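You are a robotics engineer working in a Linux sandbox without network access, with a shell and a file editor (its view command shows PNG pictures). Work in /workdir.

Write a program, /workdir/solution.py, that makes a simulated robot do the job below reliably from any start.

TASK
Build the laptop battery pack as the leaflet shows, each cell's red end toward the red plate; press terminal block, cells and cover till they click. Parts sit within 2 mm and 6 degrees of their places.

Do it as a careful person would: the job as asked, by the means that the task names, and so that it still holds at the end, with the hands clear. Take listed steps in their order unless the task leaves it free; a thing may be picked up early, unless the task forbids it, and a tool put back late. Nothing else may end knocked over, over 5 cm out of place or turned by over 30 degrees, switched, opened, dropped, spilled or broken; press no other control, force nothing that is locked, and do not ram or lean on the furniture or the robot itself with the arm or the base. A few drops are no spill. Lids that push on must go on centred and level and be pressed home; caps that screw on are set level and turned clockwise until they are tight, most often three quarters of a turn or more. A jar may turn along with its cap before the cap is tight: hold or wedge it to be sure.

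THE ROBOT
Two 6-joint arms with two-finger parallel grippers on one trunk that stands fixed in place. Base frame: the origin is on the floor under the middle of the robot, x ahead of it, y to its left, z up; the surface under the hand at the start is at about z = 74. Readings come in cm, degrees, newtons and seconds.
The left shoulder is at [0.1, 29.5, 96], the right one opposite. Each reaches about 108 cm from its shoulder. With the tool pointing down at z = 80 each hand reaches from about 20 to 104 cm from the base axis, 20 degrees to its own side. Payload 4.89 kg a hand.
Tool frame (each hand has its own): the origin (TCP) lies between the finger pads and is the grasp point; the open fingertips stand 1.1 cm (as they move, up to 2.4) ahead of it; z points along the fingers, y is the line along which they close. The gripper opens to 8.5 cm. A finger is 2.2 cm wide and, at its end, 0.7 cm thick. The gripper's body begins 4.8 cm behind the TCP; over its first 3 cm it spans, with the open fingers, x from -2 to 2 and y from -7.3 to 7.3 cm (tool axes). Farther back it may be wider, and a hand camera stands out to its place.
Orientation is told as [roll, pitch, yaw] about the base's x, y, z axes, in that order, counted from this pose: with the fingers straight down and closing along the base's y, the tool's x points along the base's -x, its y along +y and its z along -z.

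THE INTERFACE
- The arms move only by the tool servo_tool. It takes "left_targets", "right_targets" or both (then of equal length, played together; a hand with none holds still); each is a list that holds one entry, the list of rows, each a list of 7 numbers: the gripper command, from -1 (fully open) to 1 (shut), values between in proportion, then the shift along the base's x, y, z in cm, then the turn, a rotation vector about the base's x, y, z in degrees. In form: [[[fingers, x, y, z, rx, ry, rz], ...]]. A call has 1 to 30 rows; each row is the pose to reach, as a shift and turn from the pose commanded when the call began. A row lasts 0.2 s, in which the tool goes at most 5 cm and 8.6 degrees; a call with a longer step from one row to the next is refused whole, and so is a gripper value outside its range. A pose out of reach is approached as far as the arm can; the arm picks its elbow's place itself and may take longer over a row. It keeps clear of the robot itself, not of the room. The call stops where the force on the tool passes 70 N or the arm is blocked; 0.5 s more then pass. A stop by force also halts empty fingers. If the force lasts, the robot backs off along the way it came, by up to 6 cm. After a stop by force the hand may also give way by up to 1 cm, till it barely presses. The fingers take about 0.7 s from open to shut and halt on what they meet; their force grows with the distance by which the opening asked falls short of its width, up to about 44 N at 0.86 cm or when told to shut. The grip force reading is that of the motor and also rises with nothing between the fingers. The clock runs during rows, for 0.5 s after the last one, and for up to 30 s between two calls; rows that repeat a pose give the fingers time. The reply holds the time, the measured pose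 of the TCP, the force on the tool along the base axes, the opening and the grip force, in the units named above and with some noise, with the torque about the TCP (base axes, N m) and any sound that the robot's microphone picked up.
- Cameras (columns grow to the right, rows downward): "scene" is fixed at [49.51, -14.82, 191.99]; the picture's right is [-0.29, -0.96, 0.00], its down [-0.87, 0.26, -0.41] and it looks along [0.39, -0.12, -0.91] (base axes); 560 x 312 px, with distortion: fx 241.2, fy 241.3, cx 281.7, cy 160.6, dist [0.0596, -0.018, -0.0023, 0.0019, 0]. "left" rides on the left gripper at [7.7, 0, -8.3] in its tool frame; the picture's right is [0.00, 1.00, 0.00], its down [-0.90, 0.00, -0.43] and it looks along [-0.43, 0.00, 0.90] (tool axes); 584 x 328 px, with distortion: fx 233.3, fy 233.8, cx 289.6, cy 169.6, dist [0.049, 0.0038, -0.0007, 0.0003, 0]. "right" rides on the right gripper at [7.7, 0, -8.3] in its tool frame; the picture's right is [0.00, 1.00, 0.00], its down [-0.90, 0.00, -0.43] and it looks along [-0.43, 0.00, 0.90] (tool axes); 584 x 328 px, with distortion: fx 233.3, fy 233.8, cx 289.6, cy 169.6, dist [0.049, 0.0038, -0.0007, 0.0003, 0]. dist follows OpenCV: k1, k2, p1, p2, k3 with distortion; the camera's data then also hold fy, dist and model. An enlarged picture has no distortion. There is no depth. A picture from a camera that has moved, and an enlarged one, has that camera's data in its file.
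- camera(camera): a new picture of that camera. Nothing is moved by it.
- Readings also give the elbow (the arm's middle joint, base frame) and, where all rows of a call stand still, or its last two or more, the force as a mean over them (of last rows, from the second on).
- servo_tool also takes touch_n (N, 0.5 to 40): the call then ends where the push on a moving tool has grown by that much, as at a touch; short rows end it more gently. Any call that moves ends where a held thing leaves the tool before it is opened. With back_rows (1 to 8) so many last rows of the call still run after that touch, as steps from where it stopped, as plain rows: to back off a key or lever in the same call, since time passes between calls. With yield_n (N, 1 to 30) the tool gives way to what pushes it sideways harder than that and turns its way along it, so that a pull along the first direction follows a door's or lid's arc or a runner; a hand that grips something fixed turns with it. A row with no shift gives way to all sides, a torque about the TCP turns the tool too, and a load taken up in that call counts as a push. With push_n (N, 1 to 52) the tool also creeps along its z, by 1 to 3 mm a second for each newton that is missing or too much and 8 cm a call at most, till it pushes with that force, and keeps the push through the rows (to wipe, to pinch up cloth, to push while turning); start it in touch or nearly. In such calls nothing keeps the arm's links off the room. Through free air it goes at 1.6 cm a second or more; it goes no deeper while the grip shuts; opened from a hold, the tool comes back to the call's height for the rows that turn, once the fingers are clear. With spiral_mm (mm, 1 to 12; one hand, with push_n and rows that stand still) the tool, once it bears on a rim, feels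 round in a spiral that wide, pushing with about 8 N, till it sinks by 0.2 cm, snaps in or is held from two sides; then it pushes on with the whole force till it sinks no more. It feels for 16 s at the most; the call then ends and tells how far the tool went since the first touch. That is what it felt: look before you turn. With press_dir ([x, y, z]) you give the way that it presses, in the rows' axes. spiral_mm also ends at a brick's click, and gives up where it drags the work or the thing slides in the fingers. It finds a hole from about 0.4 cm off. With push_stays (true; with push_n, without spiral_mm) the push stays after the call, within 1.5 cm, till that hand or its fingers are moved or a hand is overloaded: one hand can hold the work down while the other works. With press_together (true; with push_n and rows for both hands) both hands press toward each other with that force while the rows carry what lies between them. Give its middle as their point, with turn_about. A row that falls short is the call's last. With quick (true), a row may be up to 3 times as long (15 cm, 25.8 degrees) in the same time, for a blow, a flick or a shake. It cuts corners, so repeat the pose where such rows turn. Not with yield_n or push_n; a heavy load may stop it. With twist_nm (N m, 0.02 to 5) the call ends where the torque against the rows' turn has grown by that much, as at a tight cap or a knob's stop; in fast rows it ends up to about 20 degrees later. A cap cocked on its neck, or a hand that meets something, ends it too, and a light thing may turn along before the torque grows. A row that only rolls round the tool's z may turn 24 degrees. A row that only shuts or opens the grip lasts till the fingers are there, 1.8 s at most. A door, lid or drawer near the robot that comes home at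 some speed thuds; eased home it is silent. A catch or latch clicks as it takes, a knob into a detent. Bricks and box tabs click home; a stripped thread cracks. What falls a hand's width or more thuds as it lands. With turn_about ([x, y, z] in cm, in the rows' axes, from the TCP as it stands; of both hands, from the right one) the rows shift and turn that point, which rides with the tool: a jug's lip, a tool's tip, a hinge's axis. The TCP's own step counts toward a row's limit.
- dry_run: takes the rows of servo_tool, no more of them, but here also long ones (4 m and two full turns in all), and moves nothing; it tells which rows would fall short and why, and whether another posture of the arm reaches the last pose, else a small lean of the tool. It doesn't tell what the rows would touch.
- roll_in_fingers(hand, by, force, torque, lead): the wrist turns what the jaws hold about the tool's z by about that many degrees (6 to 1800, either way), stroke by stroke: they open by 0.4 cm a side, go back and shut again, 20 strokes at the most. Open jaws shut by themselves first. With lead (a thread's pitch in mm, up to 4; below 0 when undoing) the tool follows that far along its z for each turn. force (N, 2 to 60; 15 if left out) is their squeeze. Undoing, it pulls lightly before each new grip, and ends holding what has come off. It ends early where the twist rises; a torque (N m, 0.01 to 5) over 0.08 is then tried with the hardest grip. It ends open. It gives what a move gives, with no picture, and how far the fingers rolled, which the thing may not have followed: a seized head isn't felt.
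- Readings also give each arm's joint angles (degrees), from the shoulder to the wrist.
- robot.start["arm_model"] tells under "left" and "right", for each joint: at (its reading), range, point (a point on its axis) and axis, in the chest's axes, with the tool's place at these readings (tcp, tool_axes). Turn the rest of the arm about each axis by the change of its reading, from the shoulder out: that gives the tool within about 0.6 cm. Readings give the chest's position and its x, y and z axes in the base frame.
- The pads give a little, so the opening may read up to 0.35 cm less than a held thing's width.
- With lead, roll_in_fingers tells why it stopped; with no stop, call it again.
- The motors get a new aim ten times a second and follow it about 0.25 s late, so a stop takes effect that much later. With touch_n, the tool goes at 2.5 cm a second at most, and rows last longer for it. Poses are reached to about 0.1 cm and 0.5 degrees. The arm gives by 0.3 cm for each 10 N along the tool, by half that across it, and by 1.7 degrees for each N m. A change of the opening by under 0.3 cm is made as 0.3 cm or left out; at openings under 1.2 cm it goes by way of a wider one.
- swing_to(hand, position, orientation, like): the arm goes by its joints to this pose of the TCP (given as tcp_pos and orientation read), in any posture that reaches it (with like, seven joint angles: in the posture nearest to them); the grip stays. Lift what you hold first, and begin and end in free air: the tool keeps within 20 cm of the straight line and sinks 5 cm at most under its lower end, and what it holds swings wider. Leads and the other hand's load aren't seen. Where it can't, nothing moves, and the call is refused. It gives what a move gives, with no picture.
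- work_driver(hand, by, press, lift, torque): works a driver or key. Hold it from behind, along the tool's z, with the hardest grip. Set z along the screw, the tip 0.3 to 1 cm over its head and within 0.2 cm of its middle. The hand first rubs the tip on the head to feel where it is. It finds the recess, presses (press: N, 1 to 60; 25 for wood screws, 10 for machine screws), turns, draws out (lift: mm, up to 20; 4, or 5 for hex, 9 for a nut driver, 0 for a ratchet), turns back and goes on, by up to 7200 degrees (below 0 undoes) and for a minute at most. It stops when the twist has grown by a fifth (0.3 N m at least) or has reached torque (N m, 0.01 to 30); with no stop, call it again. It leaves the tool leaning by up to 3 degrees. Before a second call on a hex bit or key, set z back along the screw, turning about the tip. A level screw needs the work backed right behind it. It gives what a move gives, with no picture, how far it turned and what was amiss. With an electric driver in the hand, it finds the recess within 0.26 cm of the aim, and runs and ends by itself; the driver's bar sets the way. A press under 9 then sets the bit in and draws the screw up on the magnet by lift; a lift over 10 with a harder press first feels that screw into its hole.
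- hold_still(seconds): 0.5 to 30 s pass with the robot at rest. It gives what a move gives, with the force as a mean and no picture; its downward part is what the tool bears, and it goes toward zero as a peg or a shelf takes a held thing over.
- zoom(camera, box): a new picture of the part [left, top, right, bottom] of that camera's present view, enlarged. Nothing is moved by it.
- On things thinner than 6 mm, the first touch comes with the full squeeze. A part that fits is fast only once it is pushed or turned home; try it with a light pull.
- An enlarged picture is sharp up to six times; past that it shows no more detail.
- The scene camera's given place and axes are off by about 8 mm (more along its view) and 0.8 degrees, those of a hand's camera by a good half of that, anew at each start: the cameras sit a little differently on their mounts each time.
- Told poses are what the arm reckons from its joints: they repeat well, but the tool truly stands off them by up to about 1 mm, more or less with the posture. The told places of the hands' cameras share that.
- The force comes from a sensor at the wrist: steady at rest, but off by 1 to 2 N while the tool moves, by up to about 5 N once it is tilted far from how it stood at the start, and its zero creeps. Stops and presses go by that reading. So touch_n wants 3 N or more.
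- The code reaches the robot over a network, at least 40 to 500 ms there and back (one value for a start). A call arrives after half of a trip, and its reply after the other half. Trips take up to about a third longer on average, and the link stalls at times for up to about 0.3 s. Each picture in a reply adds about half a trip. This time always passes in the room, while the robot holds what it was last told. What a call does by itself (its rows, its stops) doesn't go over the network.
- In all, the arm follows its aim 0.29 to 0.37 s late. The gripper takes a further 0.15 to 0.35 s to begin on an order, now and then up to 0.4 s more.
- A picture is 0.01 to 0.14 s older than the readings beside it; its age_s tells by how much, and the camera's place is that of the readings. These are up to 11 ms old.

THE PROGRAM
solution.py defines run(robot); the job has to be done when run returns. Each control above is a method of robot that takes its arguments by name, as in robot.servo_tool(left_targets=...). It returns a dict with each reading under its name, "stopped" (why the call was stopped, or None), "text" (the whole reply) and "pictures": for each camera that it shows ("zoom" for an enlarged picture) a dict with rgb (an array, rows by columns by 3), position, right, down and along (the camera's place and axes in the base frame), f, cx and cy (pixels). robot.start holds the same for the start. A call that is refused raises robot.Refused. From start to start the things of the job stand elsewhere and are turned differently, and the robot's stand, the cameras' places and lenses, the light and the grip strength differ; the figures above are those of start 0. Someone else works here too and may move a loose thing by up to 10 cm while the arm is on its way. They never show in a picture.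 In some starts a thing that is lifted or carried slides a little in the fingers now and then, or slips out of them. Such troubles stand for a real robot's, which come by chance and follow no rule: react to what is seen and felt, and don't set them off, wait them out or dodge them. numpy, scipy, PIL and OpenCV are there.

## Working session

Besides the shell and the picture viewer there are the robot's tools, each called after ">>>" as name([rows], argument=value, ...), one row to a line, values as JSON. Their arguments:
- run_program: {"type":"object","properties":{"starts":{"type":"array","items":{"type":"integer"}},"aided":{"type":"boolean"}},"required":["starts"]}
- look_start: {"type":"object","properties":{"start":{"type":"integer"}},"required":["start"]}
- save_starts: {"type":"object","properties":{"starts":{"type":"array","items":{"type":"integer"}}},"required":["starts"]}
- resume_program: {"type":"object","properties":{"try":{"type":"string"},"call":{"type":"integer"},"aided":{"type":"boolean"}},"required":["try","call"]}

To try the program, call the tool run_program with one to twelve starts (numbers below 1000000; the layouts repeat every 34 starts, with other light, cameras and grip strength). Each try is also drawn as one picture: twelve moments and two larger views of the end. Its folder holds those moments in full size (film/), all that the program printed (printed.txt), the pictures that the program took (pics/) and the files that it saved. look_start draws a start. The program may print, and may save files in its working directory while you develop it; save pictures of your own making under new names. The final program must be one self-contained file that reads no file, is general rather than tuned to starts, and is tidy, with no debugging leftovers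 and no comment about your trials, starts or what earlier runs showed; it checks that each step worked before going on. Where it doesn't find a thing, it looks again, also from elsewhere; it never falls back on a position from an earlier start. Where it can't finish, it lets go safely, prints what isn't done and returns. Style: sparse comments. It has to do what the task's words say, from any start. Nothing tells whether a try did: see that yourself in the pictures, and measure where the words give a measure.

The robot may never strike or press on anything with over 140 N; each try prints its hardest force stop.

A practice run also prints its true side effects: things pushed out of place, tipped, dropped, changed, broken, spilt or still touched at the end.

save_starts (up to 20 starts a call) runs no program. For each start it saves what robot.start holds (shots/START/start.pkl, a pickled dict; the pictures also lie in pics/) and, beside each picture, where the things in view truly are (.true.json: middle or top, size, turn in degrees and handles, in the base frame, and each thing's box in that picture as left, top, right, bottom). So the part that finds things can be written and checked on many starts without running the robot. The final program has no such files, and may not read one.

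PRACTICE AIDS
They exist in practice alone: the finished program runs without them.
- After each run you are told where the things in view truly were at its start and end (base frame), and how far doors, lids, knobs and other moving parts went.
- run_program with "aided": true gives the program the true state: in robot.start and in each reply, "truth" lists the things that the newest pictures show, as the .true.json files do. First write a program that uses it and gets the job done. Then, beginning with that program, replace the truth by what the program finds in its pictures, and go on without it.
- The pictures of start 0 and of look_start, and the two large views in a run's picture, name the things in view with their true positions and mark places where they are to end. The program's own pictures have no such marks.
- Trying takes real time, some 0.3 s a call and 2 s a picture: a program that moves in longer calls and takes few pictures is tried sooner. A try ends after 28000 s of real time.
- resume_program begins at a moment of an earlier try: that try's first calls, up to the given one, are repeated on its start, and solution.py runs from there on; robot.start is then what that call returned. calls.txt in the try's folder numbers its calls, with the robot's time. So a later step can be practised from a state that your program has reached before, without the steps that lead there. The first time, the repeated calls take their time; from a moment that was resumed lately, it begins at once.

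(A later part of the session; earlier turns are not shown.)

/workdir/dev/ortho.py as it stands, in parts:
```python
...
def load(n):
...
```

```bash
cd /workdir && ls . dev runs && cat dev/p1_core.py
```

```text
.:
dev
pics
runs
shots
solution.py
start0

dev:
ba0.py
ba1.py
base.py
col.py
dbg.py
exp1.py
exp2.py
o2.py
ortho.py
p1_core.py
show.py

runs:
002_start0
003_start5
004_start5
005_start0
005_start1
005_start12
005_start13
005_start16
005_start17
005_start19
005_start2
005_start3
005_start4
005_start5
005_start7
006_start5
"""Builds the laptop battery pack with the right arm and its camera. Units: cm, degrees, N."""
import cv2
import numpy as np
from scipy.optimize import least_squares
from scipy.spatial.transform import Rotation

BENCH_Z = 74.0

# Shell frame: on its floor, x toward the terminals, y toward the board's channel.
FLOOR = 0.7
PLATE_PITCH = 7.0
ROW_Y = 1.075
SHELL_MIDDLE = (1.0, 0.475)
MARKS = [(kind, bay * PLATE_PITCH + dx, row * ROW_Y)
         for bay in (-1, 0, 1) for kind, dx in (("-", -1.917), ("+", 1.807)) for row in (-1, 1)]


class Failed(Exception):
    """A step that could not be finished."""


def wrap(angle):
    return (angle + 180.0) % 360.0 - 180.0


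class Pose:
    def __init__(self, p, R):
        self.p, self.R = np.array(p, float), np.array(R, float)

    def __matmul__(self, other):
        if isinstance(other, Pose):
            return Pose(self.p + self.R @ other.p, self.R @ other.R)
        return np.asarray(other, float) @ self.R.T + self.p

    def inv(self):
        return Pose(-self.R.T @ self.p, self.R.T)

    def nudged(self, d):
        """Shifted and turned along its own axes."""
        return self @ Pose(d[:3], Rotation.from_rotvec(d[3:6], degrees=True).as_matrix())

    def raised(self, dz):
        return Pose(self.p + [0, 0, dz], self.R)

    def levelled(self):
        return at(*self.p, self.yaw)

    @property
    def angles(self):
        return Rotation.from_matrix(self.R).as_euler("xyz", degrees=True)

    @property
    def yaw(self):
        return float(np.degrees(np.arctan2(self.R[1, 0], self.R[0, 0])))


def at(x=0.0, y=0.0, z=0.0, yaw=0.0, pitch=0.0, roll=0.0):
    return Pose((x, y, z), Rotation.from_euler("xyz", (roll, pitch, yaw), degrees=True).as_matrix())


def told_camera(picture):
    return Pose(picture["position"], np.array([picture[k] for k in ("right", "down", "along")]).T)


class View:
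    """An enlarged (undistorted) picture with the pose of its camera."""

    def __init__(self, picture, correction, grip):
        self.rgb = cv2.GaussianBlur(np.asarray(picture["rgb"], np.float32), (0, 0), 0.7)
        self.f, self.centre = picture["f"], np.array([picture["cx"], picture["cy"]])
        self.told = told_camera(picture)
        self.camera = self.told @ correction
        self.grip = grip

    def project(self, points):
        q = self.camera.inv() @ points
        return q[..., :2] / np.maximum(q[..., 2:], 0.1) * self.f + self.centre

    def inside(self, uv, margin=1.0):
        h, w = self.rgb.shape[:2]
        return ((uv >= margin) & (uv <= np.array([w, h]) - 1 - margin)).all(-1)

    def sample(self, uv):
        uv = np.asarray(uv, np.float32)
        return cv2.remap(self.rgb, uv[..., 0], uv[..., 1], cv2.INTER_LINEAR, borderMode=cv2.BORDER_REPLICATE)

    def flat(self, frame, half_x, half_y, scale):
        """The frame's xy plane seen square on (columns along x, rows along y) and where it is in view."""
        points = plane_grid(half_x, half_y, scale)
        uv = self.project(frame @ points)
        return self.sample(uv), self.inside(uv)


def plane_grid(half_x, half_y, scale):
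    nx, ny = int(round(half_x * scale)), int(round(half_y * scale))
    x, y = np.meshgrid(np.arange(-nx, nx + 1) / scale, np.arange(-ny, ny + 1) / scale)
    return np.dstack([x, y, np.zeros_like(x)])


def tip_depth(opening):
    """How far the fingertips stand below the TCP."""
    return float(np.interp(opening, [0, 1.25, 2.1, 3.0, 4.2, 5.4, 6.4, 7.5, 8.5],
                           [2.39, 2.41, 2.38, 2.34, 2.19, 2.0, 1.79, 1.47, 1.07]))


class Hand:
    """One arm. Its grip frame sits at the TCP: x away from the camera, y across the jaws, z up."""

    def __init__(self, robot, side):
        self.robot, self.side, self.reply = robot, side, robot.start
        self.fingers = -1.0
        self.aim = np.r_[self.read("tcp_pos"), self.read("orientation")]
        picture = robot.start["pictures"][side]
        self.mount = self.pose.inv() @ told_camera(picture)
        self.lens = picture
        self.correction = at()

    def read(self, name):
        return np.array(self.reply[f"{self.side}_{name}"], float)

    @property
    def pose(self):
        return at(*self.read("tcp_pos"), *self.read("orientation")[::-1])

    @property
    def commanded(self):
        return at(*self.aim[:3], *self.aim[:2:-1])

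    @property
    def opening(self):
        return float(self.read("width"))

    def yaw_range(self, p):
        """The yaws that the last joint allows at this place."""
        base = self.robot.start["arm_model"][self.side]["point"][0]
        dx, dy = p[0] - base[0], p[1] - base[1]
        first = np.degrees(np.arctan2(dy, dx) - np.arcsin(min(0.9, 13.3 / np.hypot(dx, dy))))
        return first - 166.0, first + 166.0

    def reachable_yaw(self, pose):
        low, high = self.yaw_range(pose.p)
        yaw = (low + high) / 2 + wrap(pose.yaw - (low + high) / 2)
        return yaw if low <= yaw <= high else None

    def follow_reading(self, share):
        error = np.r_[self.read("tcp_pos"), self.read("orientation")] - self.aim
        error[3:] = wrap(error[3:])
        self.aim = self.aim + share * error

    def play(self, aims, **options):
        start = self.commanded
        rows = []
        for a in aims:
            turn = Rotation.from_matrix(at(0, 0, 0, *a[:2:-1]).R @ start.R.T).as_rotvec(degrees=True)
            rows.append([float(v) for v in (self.fingers, *(a[:3] - start.p), *turn)])
        self.reply = self.robot.servo_tool(**{f"{self.side}_targets": [rows]}, **options)
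        if self.reply["stopped"] or "push_n" in options or "yield_n" in options:
            self.follow_reading(1.0)
        else:
            self.aim = aims[-1]
        return self.reply["stopped"]

    def move(self, *poses, step=4.0, **options):
        """Straight lines through the poses; returns why it stopped early, if it did."""
        aims, last = [], self.aim
        for pose in poses:
            goal = np.r_[pose.p, pose.angles]
            middle = np.mean(self.yaw_range(pose.p))
            goal[5] = middle + wrap(goal[5] - middle)
            d = goal - last
            n = int(np.ceil(max(np.linalg.norm(d[:3]) / step, np.abs(d[3:]).sum() / 8.0, 1e-6)))
            aims += [last + d * k / n for k in range(1, n + 1)]
            last = goal
        if "touch_n" not in options:
            aims.append(last)
        while aims:
            n = 1
            while n < min(30, len(aims)) and abs(aims[n][5] - self.aim[5]) < 150:
                n += 1
            stopped = self.play(aims[:n], **options)
            if stopped:
                return stopped
            aims = aims[n:]
        return None

    def settle(self, pose, tolerance=0.03):
        """Arrives exactly. The arm ignores tiny steps, so each correction comes by way of a hop."""
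        for _ in range(4):
            error = self.pose.p - pose.p
            turn = Rotation.from_matrix(self.pose.R @ pose.R.T).magnitude()
            if np.abs(error[:2]).max() < tolerance and abs(error[2]) < 3 * tolerance and np.degrees(turn) < 7 * tolerance:
                return
            self.follow_reading(0.8)
            stopped = self.move(pose.raised(0.6), pose)
            if stopped:
                return

    def set_opening(self, width):
        self.fingers = float(np.clip(1 - 2 * width / 8.5, -1, 1))
        return self.play([self.aim] * 3)

    def camera_at(self, grip):
        return grip @ self.mount @ self.correction

    def zoom(self, box):
        box = [float(v) for v in box]
        self.reply = {**self.reply, **self.robot.zoom(camera=self.side, box=box)}
        return View(self.reply["pictures"]["zoom"], self.correction, self.pose)

    def look(self, points, margin=8.0):
        """A picture enlarged on these points."""
        q = self.camera_at(self.pose).inv() @ np.asarray(points, float)
        xy = q[:, :2] / np.maximum(q[:, 2:], 1.0)
        bend = self.lens.get("dist", [0.0])[0]
        uv = xy * (1 + bend * (xy ** 2).sum(1, keepdims=True)) * self.lens["f"] + [self.lens["cx"], self.lens["cy"]]
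        size = np.array(self.lens["rgb"].shape[1::-1], float)
        low, high = np.clip(uv.min(0) - margin, 0, size), np.clip(uv.max(0) + margin, 0, size)
        half = size / 2 * np.clip(((high - low) / size).max(), 1 / 6, 1)
        middle = np.clip((low + high) / 2, half, size - half)
        return self.zoom([*(middle - half), *(middle + half)])


def corners(half_x, half_y, *heights):
    return np.array([(sx * half_x, sy * half_y, z) for sx in (-1, 1) for sy in (-1, 1) for z in heights or (0,)])


# ---------------------------------------------------------------- finding the shell

def paint(half_x, half_y, scale, boxes, yaw=0.0):
    """A soft-edged picture of rectangles (x, y, half x, half y, value), turned by yaw."""
    q = at(yaw=-yaw) @ plane_grid(half_x, half_y, scale)
    picture = np.zeros(q.shape[:2], np.float32)
    for x, y, hx, hy, value in boxes:
        cover = (np.clip((hx - np.abs(q[..., 0] - x)) * scale + 0.5, 0, 1)
                 * np.clip((hy - np.abs(q[..., 1] - y)) * scale + 0.5, 0, 1))
        picture += (cover * (value - picture)).astype(np.float32)
    return picture


def mark_boxes(kind, x=0.0, y=0.0):
    return [(x, y, 0.62, 0.125, 1), (x, y, 0.125, 0.62, 1)] if kind == "+" else [(x, y, 0.485, 0.125, 1)]


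def mark_channel(rgb, kind):
    return np.ascontiguousarray(rgb[..., 0] - rgb[..., 1] if kind == "+" else rgb[..., 2])


def peak(score, scale):
    """The best value of a match and its offset from the middle, finer than a pixel."""
    row, column = np.unravel_index(np.argmax(score), score.shape)
    offset = []
    for line, i in ((score[row], column), (score[:, column], row)):
        fine = 0.0
        if 0 < i < len(line) - 1:
            fine = 0.5 * (line[i - 1] - line[i + 1]) / min(line[i - 1] - 2 * line[i] + line[i + 1], -1e-9)
        offset.append((i + fine - (len(line) - 1) / 2) / scale)
    return float(score[row, column]), offset


def match_shell(view, frame, reach, yaws, scale):
    """Slides the pattern of plus and minus marks over the frame's plane."""
    best = (-1.0, frame)
    patterns = {kind: cv2.GaussianBlur(paint(10.0, 2.0, scale, [
        b for k, x, y in MARKS if k == kind for b in mark_boxes(k, x, y)]), (0, 0), 1.0) for kind in "+-"}
    for yaw in yaws:
        turned = frame @ at(yaw=yaw)
        rgb, seen = view.flat(turned, 10.0 + reach, 2.0 + reach, scale)
        rgb[~seen] = np.median(rgb[seen], axis=0) if seen.any() else 0
        score = sum(np.nan_to_num(cv2.matchTemplate(mark_channel(rgb, kind), patterns[kind], cv2.TM_CCOEFF_NORMED))
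                    for kind in "+-") / 2
        value, offset = peak(score, scale)
        if value > best[0]:
            best = (value, turned @ at(*offset))
    return best


def read_marks(view, shell):
    """Pairs of (mark in the shell's frame, ray from the camera) for the marks in plain view."""
    found = []
    for kind, x, y in MARKS:
        half_y = 0.66 if kind == "+" else 0.3
        rgb, seen = view.flat(shell @ at(x, y), 1.0, half_y + 0.2, 40)
        pattern = cv2.GaussianBlur(paint(0.8, half_y, 40, mark_boxes(kind)), (0, 0), 1.5)
        value, offset = peak(cv2.matchTemplate(mark_channel(rgb, kind), pattern, cv2.TM_CCOEFF_NORMED), 40)
        if seen.all() and value > 0.88 and max(np.abs(offset)) < 0.19:
            ray = view.camera.inv() @ (shell @ (x + offset[0], y + offset[1], 0))
            found.append((np.array([x, y, 0.0]), ray[:2] / ray[2]))
    return found


def adjust(sightings, shell):
    """The camera's true seat on its mount and the shell's pose, from marks seen in several poses."""
    def misses(x):
        correction, frame = at().nudged(x[:6]), shell @ at(*x[6:])
        out = [x[:6] * 0.01]
        for told, marks in sightings:
            q = (told @ correction).inv() @ (frame @ np.array([m[0] for m in marks]))
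            out.append((q[:, :2] - np.array([m[1] for m in marks]) * q[:, 2:]).ravel())
        return np.concatenate(out)

    fit = least_squares(misses, np.zeros(10), loss="soft_l1", f_scale=0.02)
    return at().nudged(fit.x[:6]), shell @ at(*fit.x[6:]), float(np.std(fit.fun[6:]))


def find_shell(hand):
    for x, y in ((54, -30), (62, -20), (44, -30), (58, -45), (54, -5)):
        hand.move(at(x, y, 114))
        view = hand.zoom([90, 10, 494, 237])
        value, shell = match_shell(view, at(x + 14, y, BENCH_Z + FLOOR), 32, np.arange(-180, 180, 3.0), 4)
        if value < 0.4:
            continue
        view = hand.look(shell @ corners(13, 4))
        value, shell = match_shell(view, shell, 1.5, np.arange(-4, 4.1, 1.0), 10)
        if value > 0.55:
            return shell
    raise Failed("the shell was not found")


def calibrate(hand, shell):
    sightings = []
    across = wrap(shell.yaw + 90) if abs(wrap(shell.yaw + 90)) <= 90 else wrap(shell.yaw - 90)
    for turn, pitch, distance, along in ((0, 25, 24, 0), (0, 0, 17, 0), (0, 40, 23, 0),
                                         (90, 0, 18, 0), (90, 25, 22, 0), (-90, 0, 18, 0), (-90, 25, 22, 0)):
        grip = at(yaw=across + turn, pitch=pitch)
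        camera = hand.camera_at(grip)
        grip.p = shell @ (along, 0, 0) - camera @ (0, 0, distance)
        if hand.move(grip):
            continue
        view = hand.look(shell @ (corners(10.5, 2.5) if turn == 0 else corners(7, 2.5)))
        value, seen = match_shell(view, shell, 1.3, np.arange(-2, 2.1, 0.5), 15)
        marks = read_marks(view, seen)
        if len(marks) >= 4:
            sightings.append((view.told, marks))
    if len(sightings) < 5:
        raise Failed("the marks in the shell could not be read")
    hand.correction, shell, scatter = adjust(sightings, shell)
    if scatter > 0.05:
        raise Failed("the marks in the shell do not agree from view to view")
    return shell
```

```bash
cd /workdir && cat dev/dbg.py && cat dev/exp2.py && cat dev/exp1.py && cat dev/show.py
```

```text
# ---- debugging hooks (dev builds only)
import pickle as _pk, sys as _sys, time as _time
np.set_printoptions(precision=2, suppress=True, linewidth=160)
Pose.__repr__ = lambda s: "(%.2f %.2f %.2f | %.1f %.1f %.1f)" % (*s.p, *s.angles)
_n = [0]
_zoom = Hand.zoom
TRUTH = {}
def _z(self, box):
    v = _zoom(self, box)
    f = _sys._getframe(1); names = []
    while f and len(names) < 4:
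        names.append(f.f_code.co_name); f = f.f_back
    _n[0] += 1
    v.n = _n[0]
    pic = self.reply["pictures"]["zoom"]
    tag = [n for n in names if n not in ("look",)][0]
    _pk.dump(dict(pic=pic, corr=(self.correction.p, self.correction.R), grip=(v.grip.p, v.grip.R), width=self.opening,
                  truth=self.reply.get("truth"), names=names, t=self.reply["time"], extra=dict(EXTRA)), open("v%03d_%s.pkl" % (_n[0], tag), "wb"))
    return v
EXTRA = {}
Hand.zoom = _z
_play = Hand.play
def _p(self, aims, **o):
    s = _play(self, aims, **o)
    extra = [l for l in self.reply["text"].split("\n") if not l.startswith(("left", "right", "chest", "time"))]
    if s or extra: print("   [%.0f]" % self.reply["time"], (s or "")[:110], [e[:200] for e in extra if not s or s[:30] not in e], o)
    return s
Hand.play = _p

def run(robot):
    print(robot.start.keys(), robot.start["pictures"].keys())
    robot.start = {**robot.start, **robot.camera(camera="right")}
    hand = Hand(robot, "right")
    hand.correction = at(-0.17, -0.04, -0.08, -0.5, 0.4, 0.7)
    shell = at(67.08, -32.04, 74.79, -90.1)
    def T():
        hand.look(shell @ at(12.68, .475) @ corners(2, 2, 0, 2))
        for t in hand.reply["truth"]:
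            if "block" in t["name"] or "shell" in t["name"]: print(t)
    T()
    hand.fingers = 1
    top = shell @ at(12.68, .475, 1.5 + 2.39, 90)
    hand.move(top.raised(2.5)); hand.play([hand.aim] * 5)
    hand.move(top.raised(-0.5), step=0.25, touch_n=4)
    print("top", hand.pose.p[2] - top.p[2])
    for n in (6, 10, 14, 18, 24, 30, 38):
        z = hand.pose.p[2]
        hand.play([hand.aim] * 8, push_n=n)
        print("  push", n, round(hand.pose.p[2] - z, 2), round(hand.pose.p[2] - shell.p[2], 2), hand.read("wrist_force"))
        print(hand.reply["text"][-300:]) if "snap" in hand.reply["text"] else 0
    hand.move(top.raised(4)); T()
    for P in ((0, 0), (7, 0), (-7, 0)):
        top = shell @ at(*P, 0.8 + 2.39, 90)
        hand.move(top.raised(4), top.raised(1)); hand.move(top.raised(-0.5), step=0.2, touch_n=3)
        print("rib", hand.pose.p[2] - top.p[2], hand.read("wrist_force"))
        hand.move(top.raised(4))
    # side view of the fingers and the wrist camera
    left = Hand.__new__(Hand); left.robot = robot; left.side = "left"; left.reply = hand.reply; left.fingers = -1
    left.aim = np.r_[left.read("tcp_pos"), left.read("orientation")]
    hand.move(at(62, -15, 88, 0))
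    hand.set_opening(1.8)
    left.move(at(45, 15, 100, -30, -30), at(40, -12, 96, 0, -62))
    print(left.pose, left.read("joint angles"))
    for name in ("a", "b"):
        r = robot.zoom(camera="left", box=[190, 90, 390, 202]); _pk.dump((r["pictures"]["zoom"], hand.pose.p, hand.pose.R), open(name + ".pkl", "wb"))
        r = robot.zoom(camera="left", box=[90, 90, 490, 315]); _pk.dump((r["pictures"]["zoom"], hand.pose.p, hand.pose.R), open(name + "2.pkl", "wb"))
        if name == "a": hand.move(at(62, -15, 88, 90))

def run(robot):
    left = Hand(robot, "left"); left.move(at(40, 38, 112))
    hand = Hand(robot, "right")
    hand.move(at(*hand.aim[:2], 112))
    T = list(robot.start["truth"])
    shell = find_shell(hand); print("coarse", shell)
    def upd():
        for t in hand.reply.get("truth") or []:
            if not any(t["name"] == u["name"] and np.linalg.norm(np.subtract(t["centre"], u["centre"])) < .5 for u in T): T.append(t)
    shell = calibrate(hand, shell); print("shell", shell, shell @ (1, .475, 0), hand.correction)
    EXTRA["shell"] = (shell.p, shell.R)
    table = shell.p[2] - FLOOR
    def truth(name):
        return [t for t in hand.reply["truth"] if t["name"] == name]
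    def pick(name, k, yawoff, size, opening, tipz, flip=False):
        t = [t for t in T if t["name"] == name][k]
        yaw = wrap(t["yaw"] + yawoff)
        obj = at(*t["centre"], yaw)
        if flip and abs(yaw) > 90: yaw = wrap(yaw + 180)
        g = at(*t["centre"][:2], t["centre"][2] + tipz + tip_depth(size[1]), yaw)
        box = corners(size[0] / 2 + 1, size[1] / 2 + 1, -size[2] / 2, size[2] / 2)
        EXTRA["name"] = name
        hand.fingers = -1
        hand.move(at(*hand.aim[:2], 86, hand.aim[5]), g.raised(9))
        EXTRA["stage"] = "far"; hand.look(obj @ box)
        hand.fingers = 1 - 2 * opening / 8.5
        hand.move(g.raised(3.5)); e0 = hand.pose.p - g.raised(3.5).p; hand.settle(g.raised(3.5))
        EXTRA["stage"] = "near"; hand.look(obj @ box)
        hand.move(g, step=0.5, touch_n=5)
        print(name, "at", e0, hand.pose.p - g.p, hand.pose.angles - g.angles)
        hand.set_opening(0)
        held = hand.pose.inv() @ obj
        print("  closed", hand.opening, hand.read("grasp_force"), hand.read("wrist_force"), held)
        EXTRA["stage"] = "grasp"; hand.look(hand.pose @ held @ box)
        hand.move(g.raised(5), step=1.5)
        EXTRA["stage"] = "lift"; hand.look(hand.pose @ held @ box)
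        return held, box
    def place(name, held, box, goal, opening, short=0.0):
        g = goal @ held.inv()
        hand.move(at(*g.p[:2], hand.aim[2], g.yaw), g.raised(2.3)); hand.settle(g.raised(2.3))
        EXTRA["stage"] = "hover"; hand.look(hand.pose @ held @ box)
        for t in truth(name):
            if np.linalg.norm(t["centre"] - hand.pose.p) < 4: print("  truth in hand", hand.pose.inv() @ at(*t["centre"], t["yaw"]), t["tilt"])
        s = hand.move(g.raised(short or -0.25), step=0.25, touch_n=5)
        print("  placed", hand.pose.p - g.p, hand.read("wrist_force"), hand.read("ft_torque"))
        return g
    def leave(g, opening):
        hand.set_opening(opening)
        hand.move(hand.commanded.raised(5), step=1.5)
        EXTRA["stage"] = "left"; hand.look(g @ corners(5, 3, -3))
    def push(n):
        z = hand.pose.p[2]
        hand.play([hand.aim] * 10, push_n=n)
        print("  push", n, round(hand.pose.p[2] - z, 2), round(hand.pose.p[2] - shell.p[2], 2), hand.read("wrist_force"))
    for name, k, x in (("red plus plate", 0, 10.5), ("blue minus plate", 0, -10.5), ("yellow link plate", 0, 3.5), ("yellow link plate", 1, -3.5)):
        held, box = pick(name, k, 90, (4.2, .4, 1.8), 1.8, 0.15)
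        g = place(name, held, box, shell @ at(x, 0.05, 0.88, 90), 1.4)
        leave(g, 1.4)
    held, box = pick("protection board", 0, 0, (11, .3, 1.7), 1.8, 0.15)
    g = place("protection board", held, box, shell @ at(0, 2.65, 0.85, 0), 1.4)
    leave(g, 1.4)
    held, box = pick("white terminal block", 0, 90, (2.6, 1.3, 1.5), 3.0, 0.15)
    g = place("white terminal block", held, box, shell @ at(12.68, .475, 0.75, 90), 1.4)
    for n in (10, 20, 30): push(n)
    leave(g, 1.8)
    for k in range(6):
        held, box = pick("lithium cell", k, 0, (6.5, 1.8, 1.8), 3.2, -0.3, True)
        goal = shell @ at(7 * (k % 3 - 1), ROW_Y * (1 if k < 3 else -1), 0.9)
        g = place("lithium cell", held, box, goal, 2.2, 0.45 if k < 3 else 1.15)
        leave(g, 2.2)
        hand.fingers = 1
        top = at(*goal.p[:2], shell.p[2] + 1.8 + 2.39, g.yaw)
        hand.move(top.raised(2.5)); hand.move(top.raised(-0.3), step=0.25, touch_n=4)
        print("  cell top", hand.pose.p[2] - top.p[2])
        for n in (10, 20, 30): push(n)
        hand.move(hand.commanded.raised(5), step=1.5)
    held, box = pick("battery pack cover", 0, 0, (24.8, 5.6, 1.2), 7.2, -0.35, True)
    g = place("battery pack cover", held, box, shell @ at(1, .475, 1.45), 7)
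    for n in (10, 20, 30): push(n)
    leave(g, 7)
    hand.move(at(*shell.p[:2], 95))
    hand.look(shell @ corners(14, 4))
import sys,glob,pickle
import numpy as np,cv2
from PIL import Image
d=sys.argv[1];cols=int(sys.argv[2]);sc=float(sys.argv[3]);ims=[]
for n in sys.argv[4:]:
    if ':' in n: d,n=n.split(':')
    a,_,b=n.partition('-')
    for k in range(int(a),int(b or a)+1):
        f=glob.glob(f'runs/{d}/v{k:03d}_*.pkl')[0];v=pickle.load(open(f,'rb'))
        im=cv2.resize(np.ascontiguousarray(v['pic']['rgb'][::-1,::-1]),(int(584*sc),int(327*sc)),interpolation=cv2.INTER_AREA)
        cv2.putText(im,f"{k} {f.split('_',2)[-1][:-4]} {v['extra'].get('stage','')} t{v['t']:.0f}",(4,14),0,.45,(255,0,255),1);ims.append(im)
while len(ims)%cols: ims.append(ims[0]*0)
Image.fromarray(np.vstack([np.hstack(ims[i:i+cols]) for i in range(0,len(ims),cols)])).save('/tmp/m.png')
```

>>> resume_program(try="006_start5", call=155, aided=true)

```text
start 5: the program ran to its end; ended at 281 s after 31 calls; force stops 0; side effects: none; picture: runs/007_start5/film.png
truly, at the start (base frame, cm): blue minus plate middle [56.5, -17.6, 75.4], turned -105.0 degrees; yellow link plate middle [54.8, -23.8, 75.4], turned -105.0 degrees; yellow link plate middle [57.3, -14.5, 75.4], turned -105.0 degrees; red plus plate middle [55.6, -20.7, 75.4], turned -105.0 degrees; protection board middle [58.2, -11.4, 75.3], turned -15.0 degrees; white terminal block middle [84.9, -37.6, 74.7], turned -158.0 degrees; lithium cell middle [56.7, -31.2, 74.9], turned -116.0 degrees; lithium cell middle [47.3, -30.5, 74.9], turned -144.0 degrees; lithium cell middle [48.0, -41.9, 74.9], turned -102.0 degrees; lithium cell middle [67.2, -57.2, 74.9], turned -9.0 degrees; lithium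 cell middle [77.0, -48.1, 74.9], turned 61.0 degrees; lithium cell middle [61.5, -66.0, 74.9], turned -55.0 degrees; battery pack cover middle [75.0, -16.4, 74.6], turned -92.0 degrees; cell cradle middle [55.0, -46.0, 74.5], turned -90.0 degrees; slotted parts stand middle [56.5, -17.6, 74.5], turned -105.0 degrees; battery pack shell middle [67.5, -33.0, 75.2], turned -90.0 degrees
truly, at the end (base frame, cm): blue minus plate middle [67.2, -21.4, 75.5], turned -90.0 degrees; yellow link plate middle [63.9, -33.1, 76.0], turned -90.0 degrees; yellow link plate middle [67.2, -28.4, 75.5], turned -90.0 degrees; red plus plate middle [67.2, -42.5, 75.5], turned -90.0 degrees; protection board middle [69.7, -32.0, 75.5], turned -90.0 degrees; white terminal block middle [67.6, -44.7, 75.4], turned -91.0 degrees; lithium cell middle [56.7, -31.2, 74.9], turned -116.0 degrees; lithium cell middle [47.3, -30.5, 74.9], turned -144.0 degrees; lithium cell middle [48.0, -41.9, 74.9], turned -102.0 degrees; lithium cell middle [67.2, -57.2, 74.9], turned -9.0 degrees; lithium cell middle [77.0, -48.1, 74.9], turned 61.0 degrees; lithium cell middle [61.5, -66.0, 74.9], turned -55.0 degrees; battery pack cover middle [75.0, -16.4, 74.6], turned -92.0 degrees; slotted parts stand middle [56.5, -17.6, 74.5], turned -105.0 degrees; battery pack shell middle [67.6, -33.0, 75.2], turned -90.0 degrees; cell cradle middle [55.0, -46.0, 74.5], turned -90.0 degrees
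dict_keys(['stopped', 'text', 'time', 'left_tcp_pos', 'left_orientation', 'left_wrist_force', 'left_ft_torque', 'left_width', 'left_grasp_force', 'left_joint angles', 'left_elbow', 'right_tcp_pos', 'right_orientation', 'right_wrist_force', 'right_ft_torque', 'right_width', 'right_grasp_force', 'right_joint angles', 'right_elbow', 'chest position', 'chest axes', '2.32 times; it has an f, cx and cy of its own', 'truth', 'pictures', 'arm_model']) dict_keys(['zoom'])
{'name': 'white terminal block', 'centre': [67.6, -44.8, 75.5], 'size': [1.3, 2.6, 1.5], 'yaw': -91.0, 'tilt': 0, 'foot_top_z': [74.8, 76.3]}
{'name': 'battery pack shell', 'centre': [67.5, -33.0, 75.2], 'size': [24.8, 5.6, 1.7], 'yaw': -90.0, 'tilt': 0, 'foot_top_z': [74.4, 76.1]}
   [235] stopped in row 12 (right hand): the force on the tool changed by as much as was asked; the commanded pose now  [] {'touch_n': 4}
top -0.04000000000000625
  push 6 -0.03 3.82 [-0.4  0.7  5.5]
  push 10 -0.01 3.81 [-1.6  0.7  9.2]
  push 14 -0.02 3.79 [-2.8  1.3 13.4]
   [244]  ['heard: snap'] {'push_n': 18}
  push 18 -0.08 3.71 [-4.9  0.9 18.5]
rce: 33.5
right_joint angles: [-15.2, 33.6, 0.0, 103.6, 137.0, 89.8, -15.2]
right_elbow: [28.9, -47.5, 131.4]
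right joints allow a turn about the tool's z of: [190.0, -160.0]
chest position: [-0.05, 0.03, 96.0]
chest axes: [[1.0, 0.0, 0.0005], [0.0, 1.0, -0.0003], [-0.0005, 0.0003, 1.0]]
heard: snap
  push 24 0.0 3.71 [-6.   1.4 23.5]
  push 30 -0.01 3.7 [-7.9  1.7 29.8]
  push 38 -0.02 3.68 [-9.9  2.1 37.1]
{'name': 'white terminal block', 'centre': [67.6, -44.8, 75.4], 'size': [1.3, 2.6, 1.5], 'yaw': -91.0, 'tilt': 0, 'foot_top_z': [74.7, 76.2]}
{'name': 'battery pack shell', 'centre': [67.6, -33.0, 75.2], 'size': [24.8, 5.6, 1.7], 'yaw': -90.0, 'tilt': 0, 'foot_top_z': [74.4, 76.1]}
   [256] stopped in row 2 (right hand): the force on the tool changed by as much as was asked; the commanded pose now l [] {'touch_n': 3}
rib -0.0799999999999983 [-0.6  0.   2. ]
   [262] stopped in row 8 (right hand): the force on the tool changed by as much as was asked; the commanded pose now l [] {'touch_n': 3}
rib -0.07000000000000739 [0.3 0.6 1.7]
   [267] stopped in row 8 (right hand): the force on the tool changed by as much as was asked; the commanded pose now l [] {'touch_n': 3}
rib -0.060000000000002274 [0.4 0.  0.6]
(39.92 -12.05 96.00 | -0.2 -61.9 0.1) [ 62.9  31.9   0.  110.8 183.3 141.8  42.6]
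```

```bash
cd /workdir && python3 -c "
import pickle,numpy as np
from PIL import Image
ims=[]
for n in ('a','a2','b','b2'):
    p,P,R=pickle.load(open(f'runs/007_start5/{n}.pkl','rb'))
    ims.append(p['rgb']); print(n,p['position'],p['right'],p['down'],p['along'],p['f'],p['cx'],p['cy'],P)
Image.fromarray(np.vstack([np.hstack(ims[:2]),np.hstack(ims[2:])])[::-1,::-1]).save('/tmp/m.png')
"
```

```text
a [ 28.92 -11.97  93.17] [ 0.002   1.     -0.0011] [0.0452 0.001  0.999 ] [ 0.999  -0.0021 -0.0452] 686.4 290.9 232.2 [ 61.97 -14.95  87.96]
a2 [ 28.93 -11.95  93.17] [ 0.0023  1.     -0.0012] [0.0452 0.0012 0.999 ] [ 0.999  -0.0024 -0.0452] 344.7 291.6 116.5 [ 61.97 -14.95  87.96]
b [ 28.94 -11.94  93.18] [ 0.0024  1.     -0.0014] [0.0452 0.0013 0.999 ] [ 0.999  -0.0024 -0.0452] 686.4 290.9 232.2 [ 61.99 -14.96  87.97]
b2 [ 28.93 -11.94  93.18] [ 0.0024  1.     -0.0014] [0.0452 0.0013 0.999 ] [ 0.999  -0.0025 -0.0452] 344.7 291.6 116.5 [ 61.99 -14.96  87.97]
```

View /tmp/m.png

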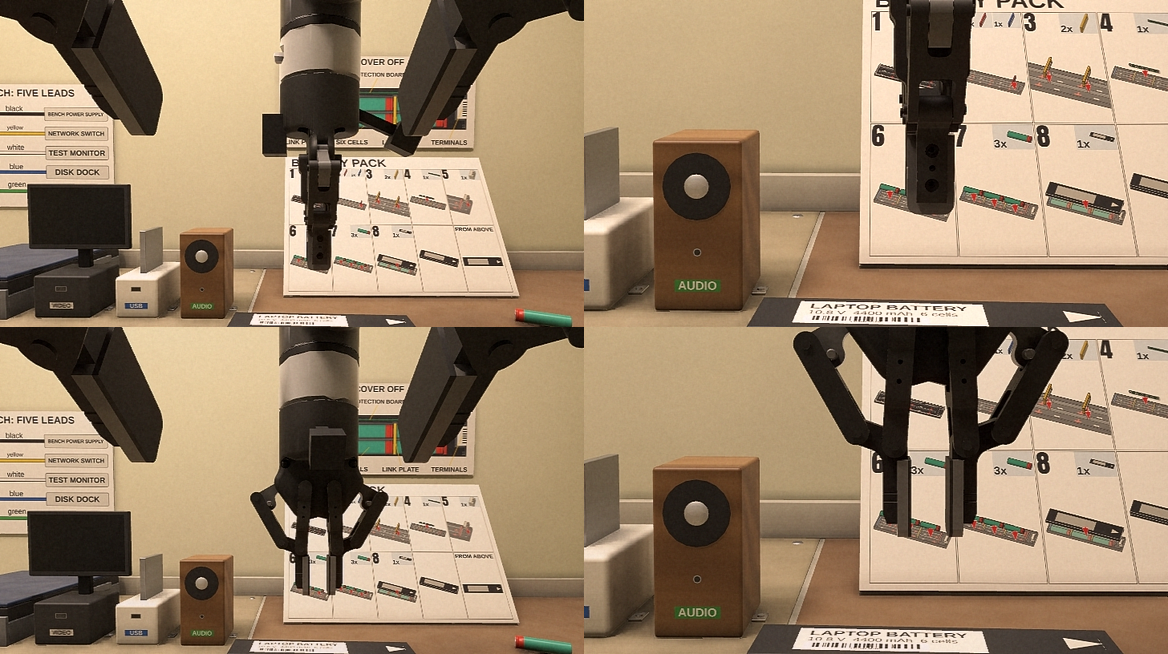

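```bash
cd /workdir && python3 -c "
import pickle,numpy as np,cv2
from PIL import Image
p,P,R=pickle.load(open('runs/007_start5/a.pkl','rb'))
im=p['rgb'][::-1,::-1]
im=(255*(im/255.)**.55).astype(np.uint8)
Image.fromarray(cv2.resize(im[80:230,260:430],None,fx=6,fy=6,interpolation=cv2.INTER_CUBIC)).save('/tmp/m.png')
print(33/686.4)
"
```

```text
0.04807692307692308
```

View /tmp/m.png

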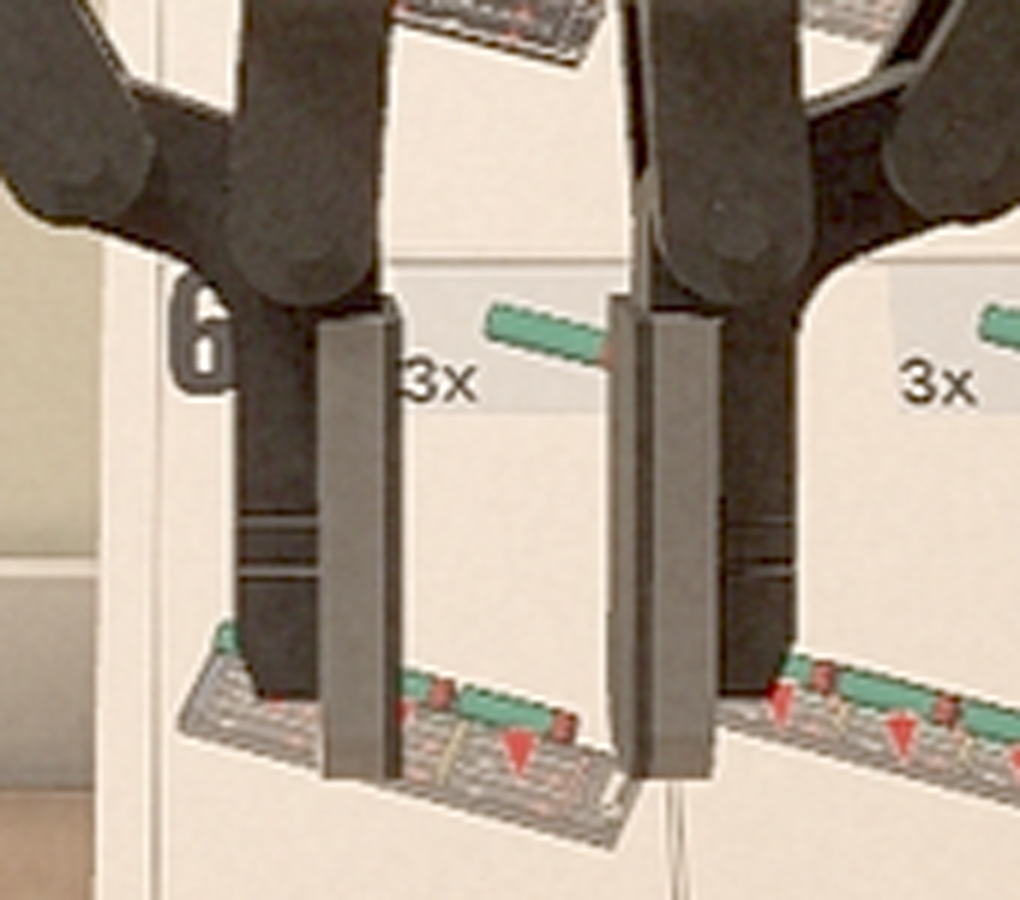

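```bash
cd /workdir && python3 dev/show.py 006_start5 3 0.8 10-12 14 15 20 34-36 38 39 33
```

```text
(no output)
```

View /tmp/m.png

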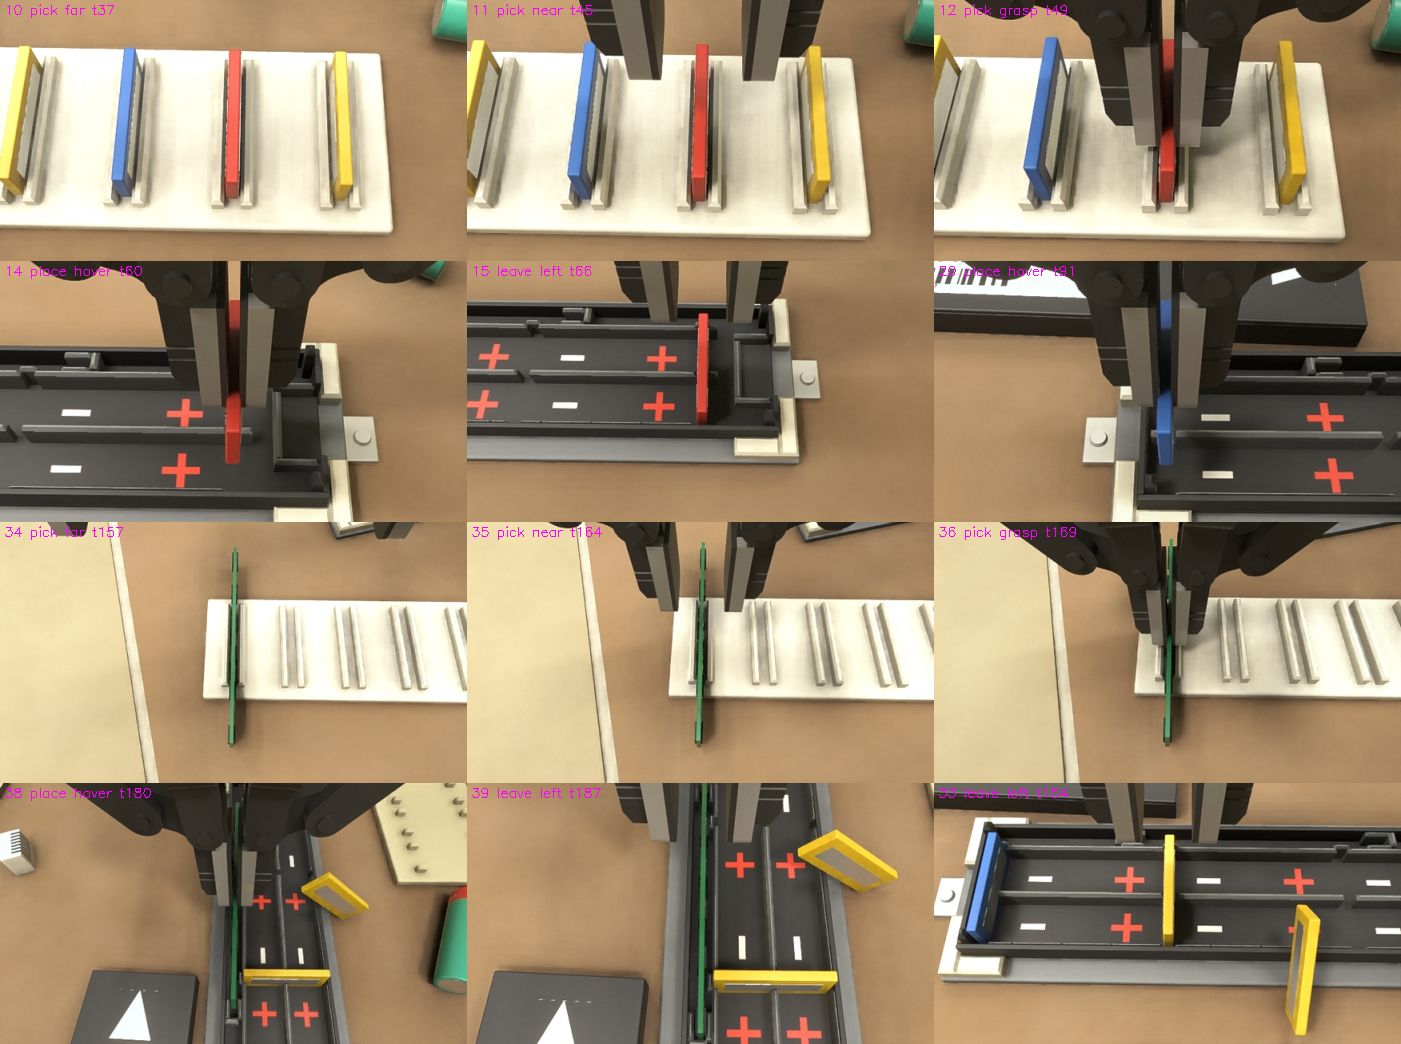

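```bash
cd /workdir && python3 dev/show.py 006_start5 3 0.8 40 41 42 44 45 46 47 48 50 51 68 69 82-84 && ls runs/006_start5 | tail -22 | head -12
```

```text
v067_pick.pkl
v068_place.pkl
v069_leave.pkl
v070_pick.pkl
v071_pick.pkl
v072_pick.pkl
v073_pick.pkl
v074_place.pkl
v075_leave.pkl
v076_pick.pkl
v077_pick.pkl
v078_pick.pkl
```

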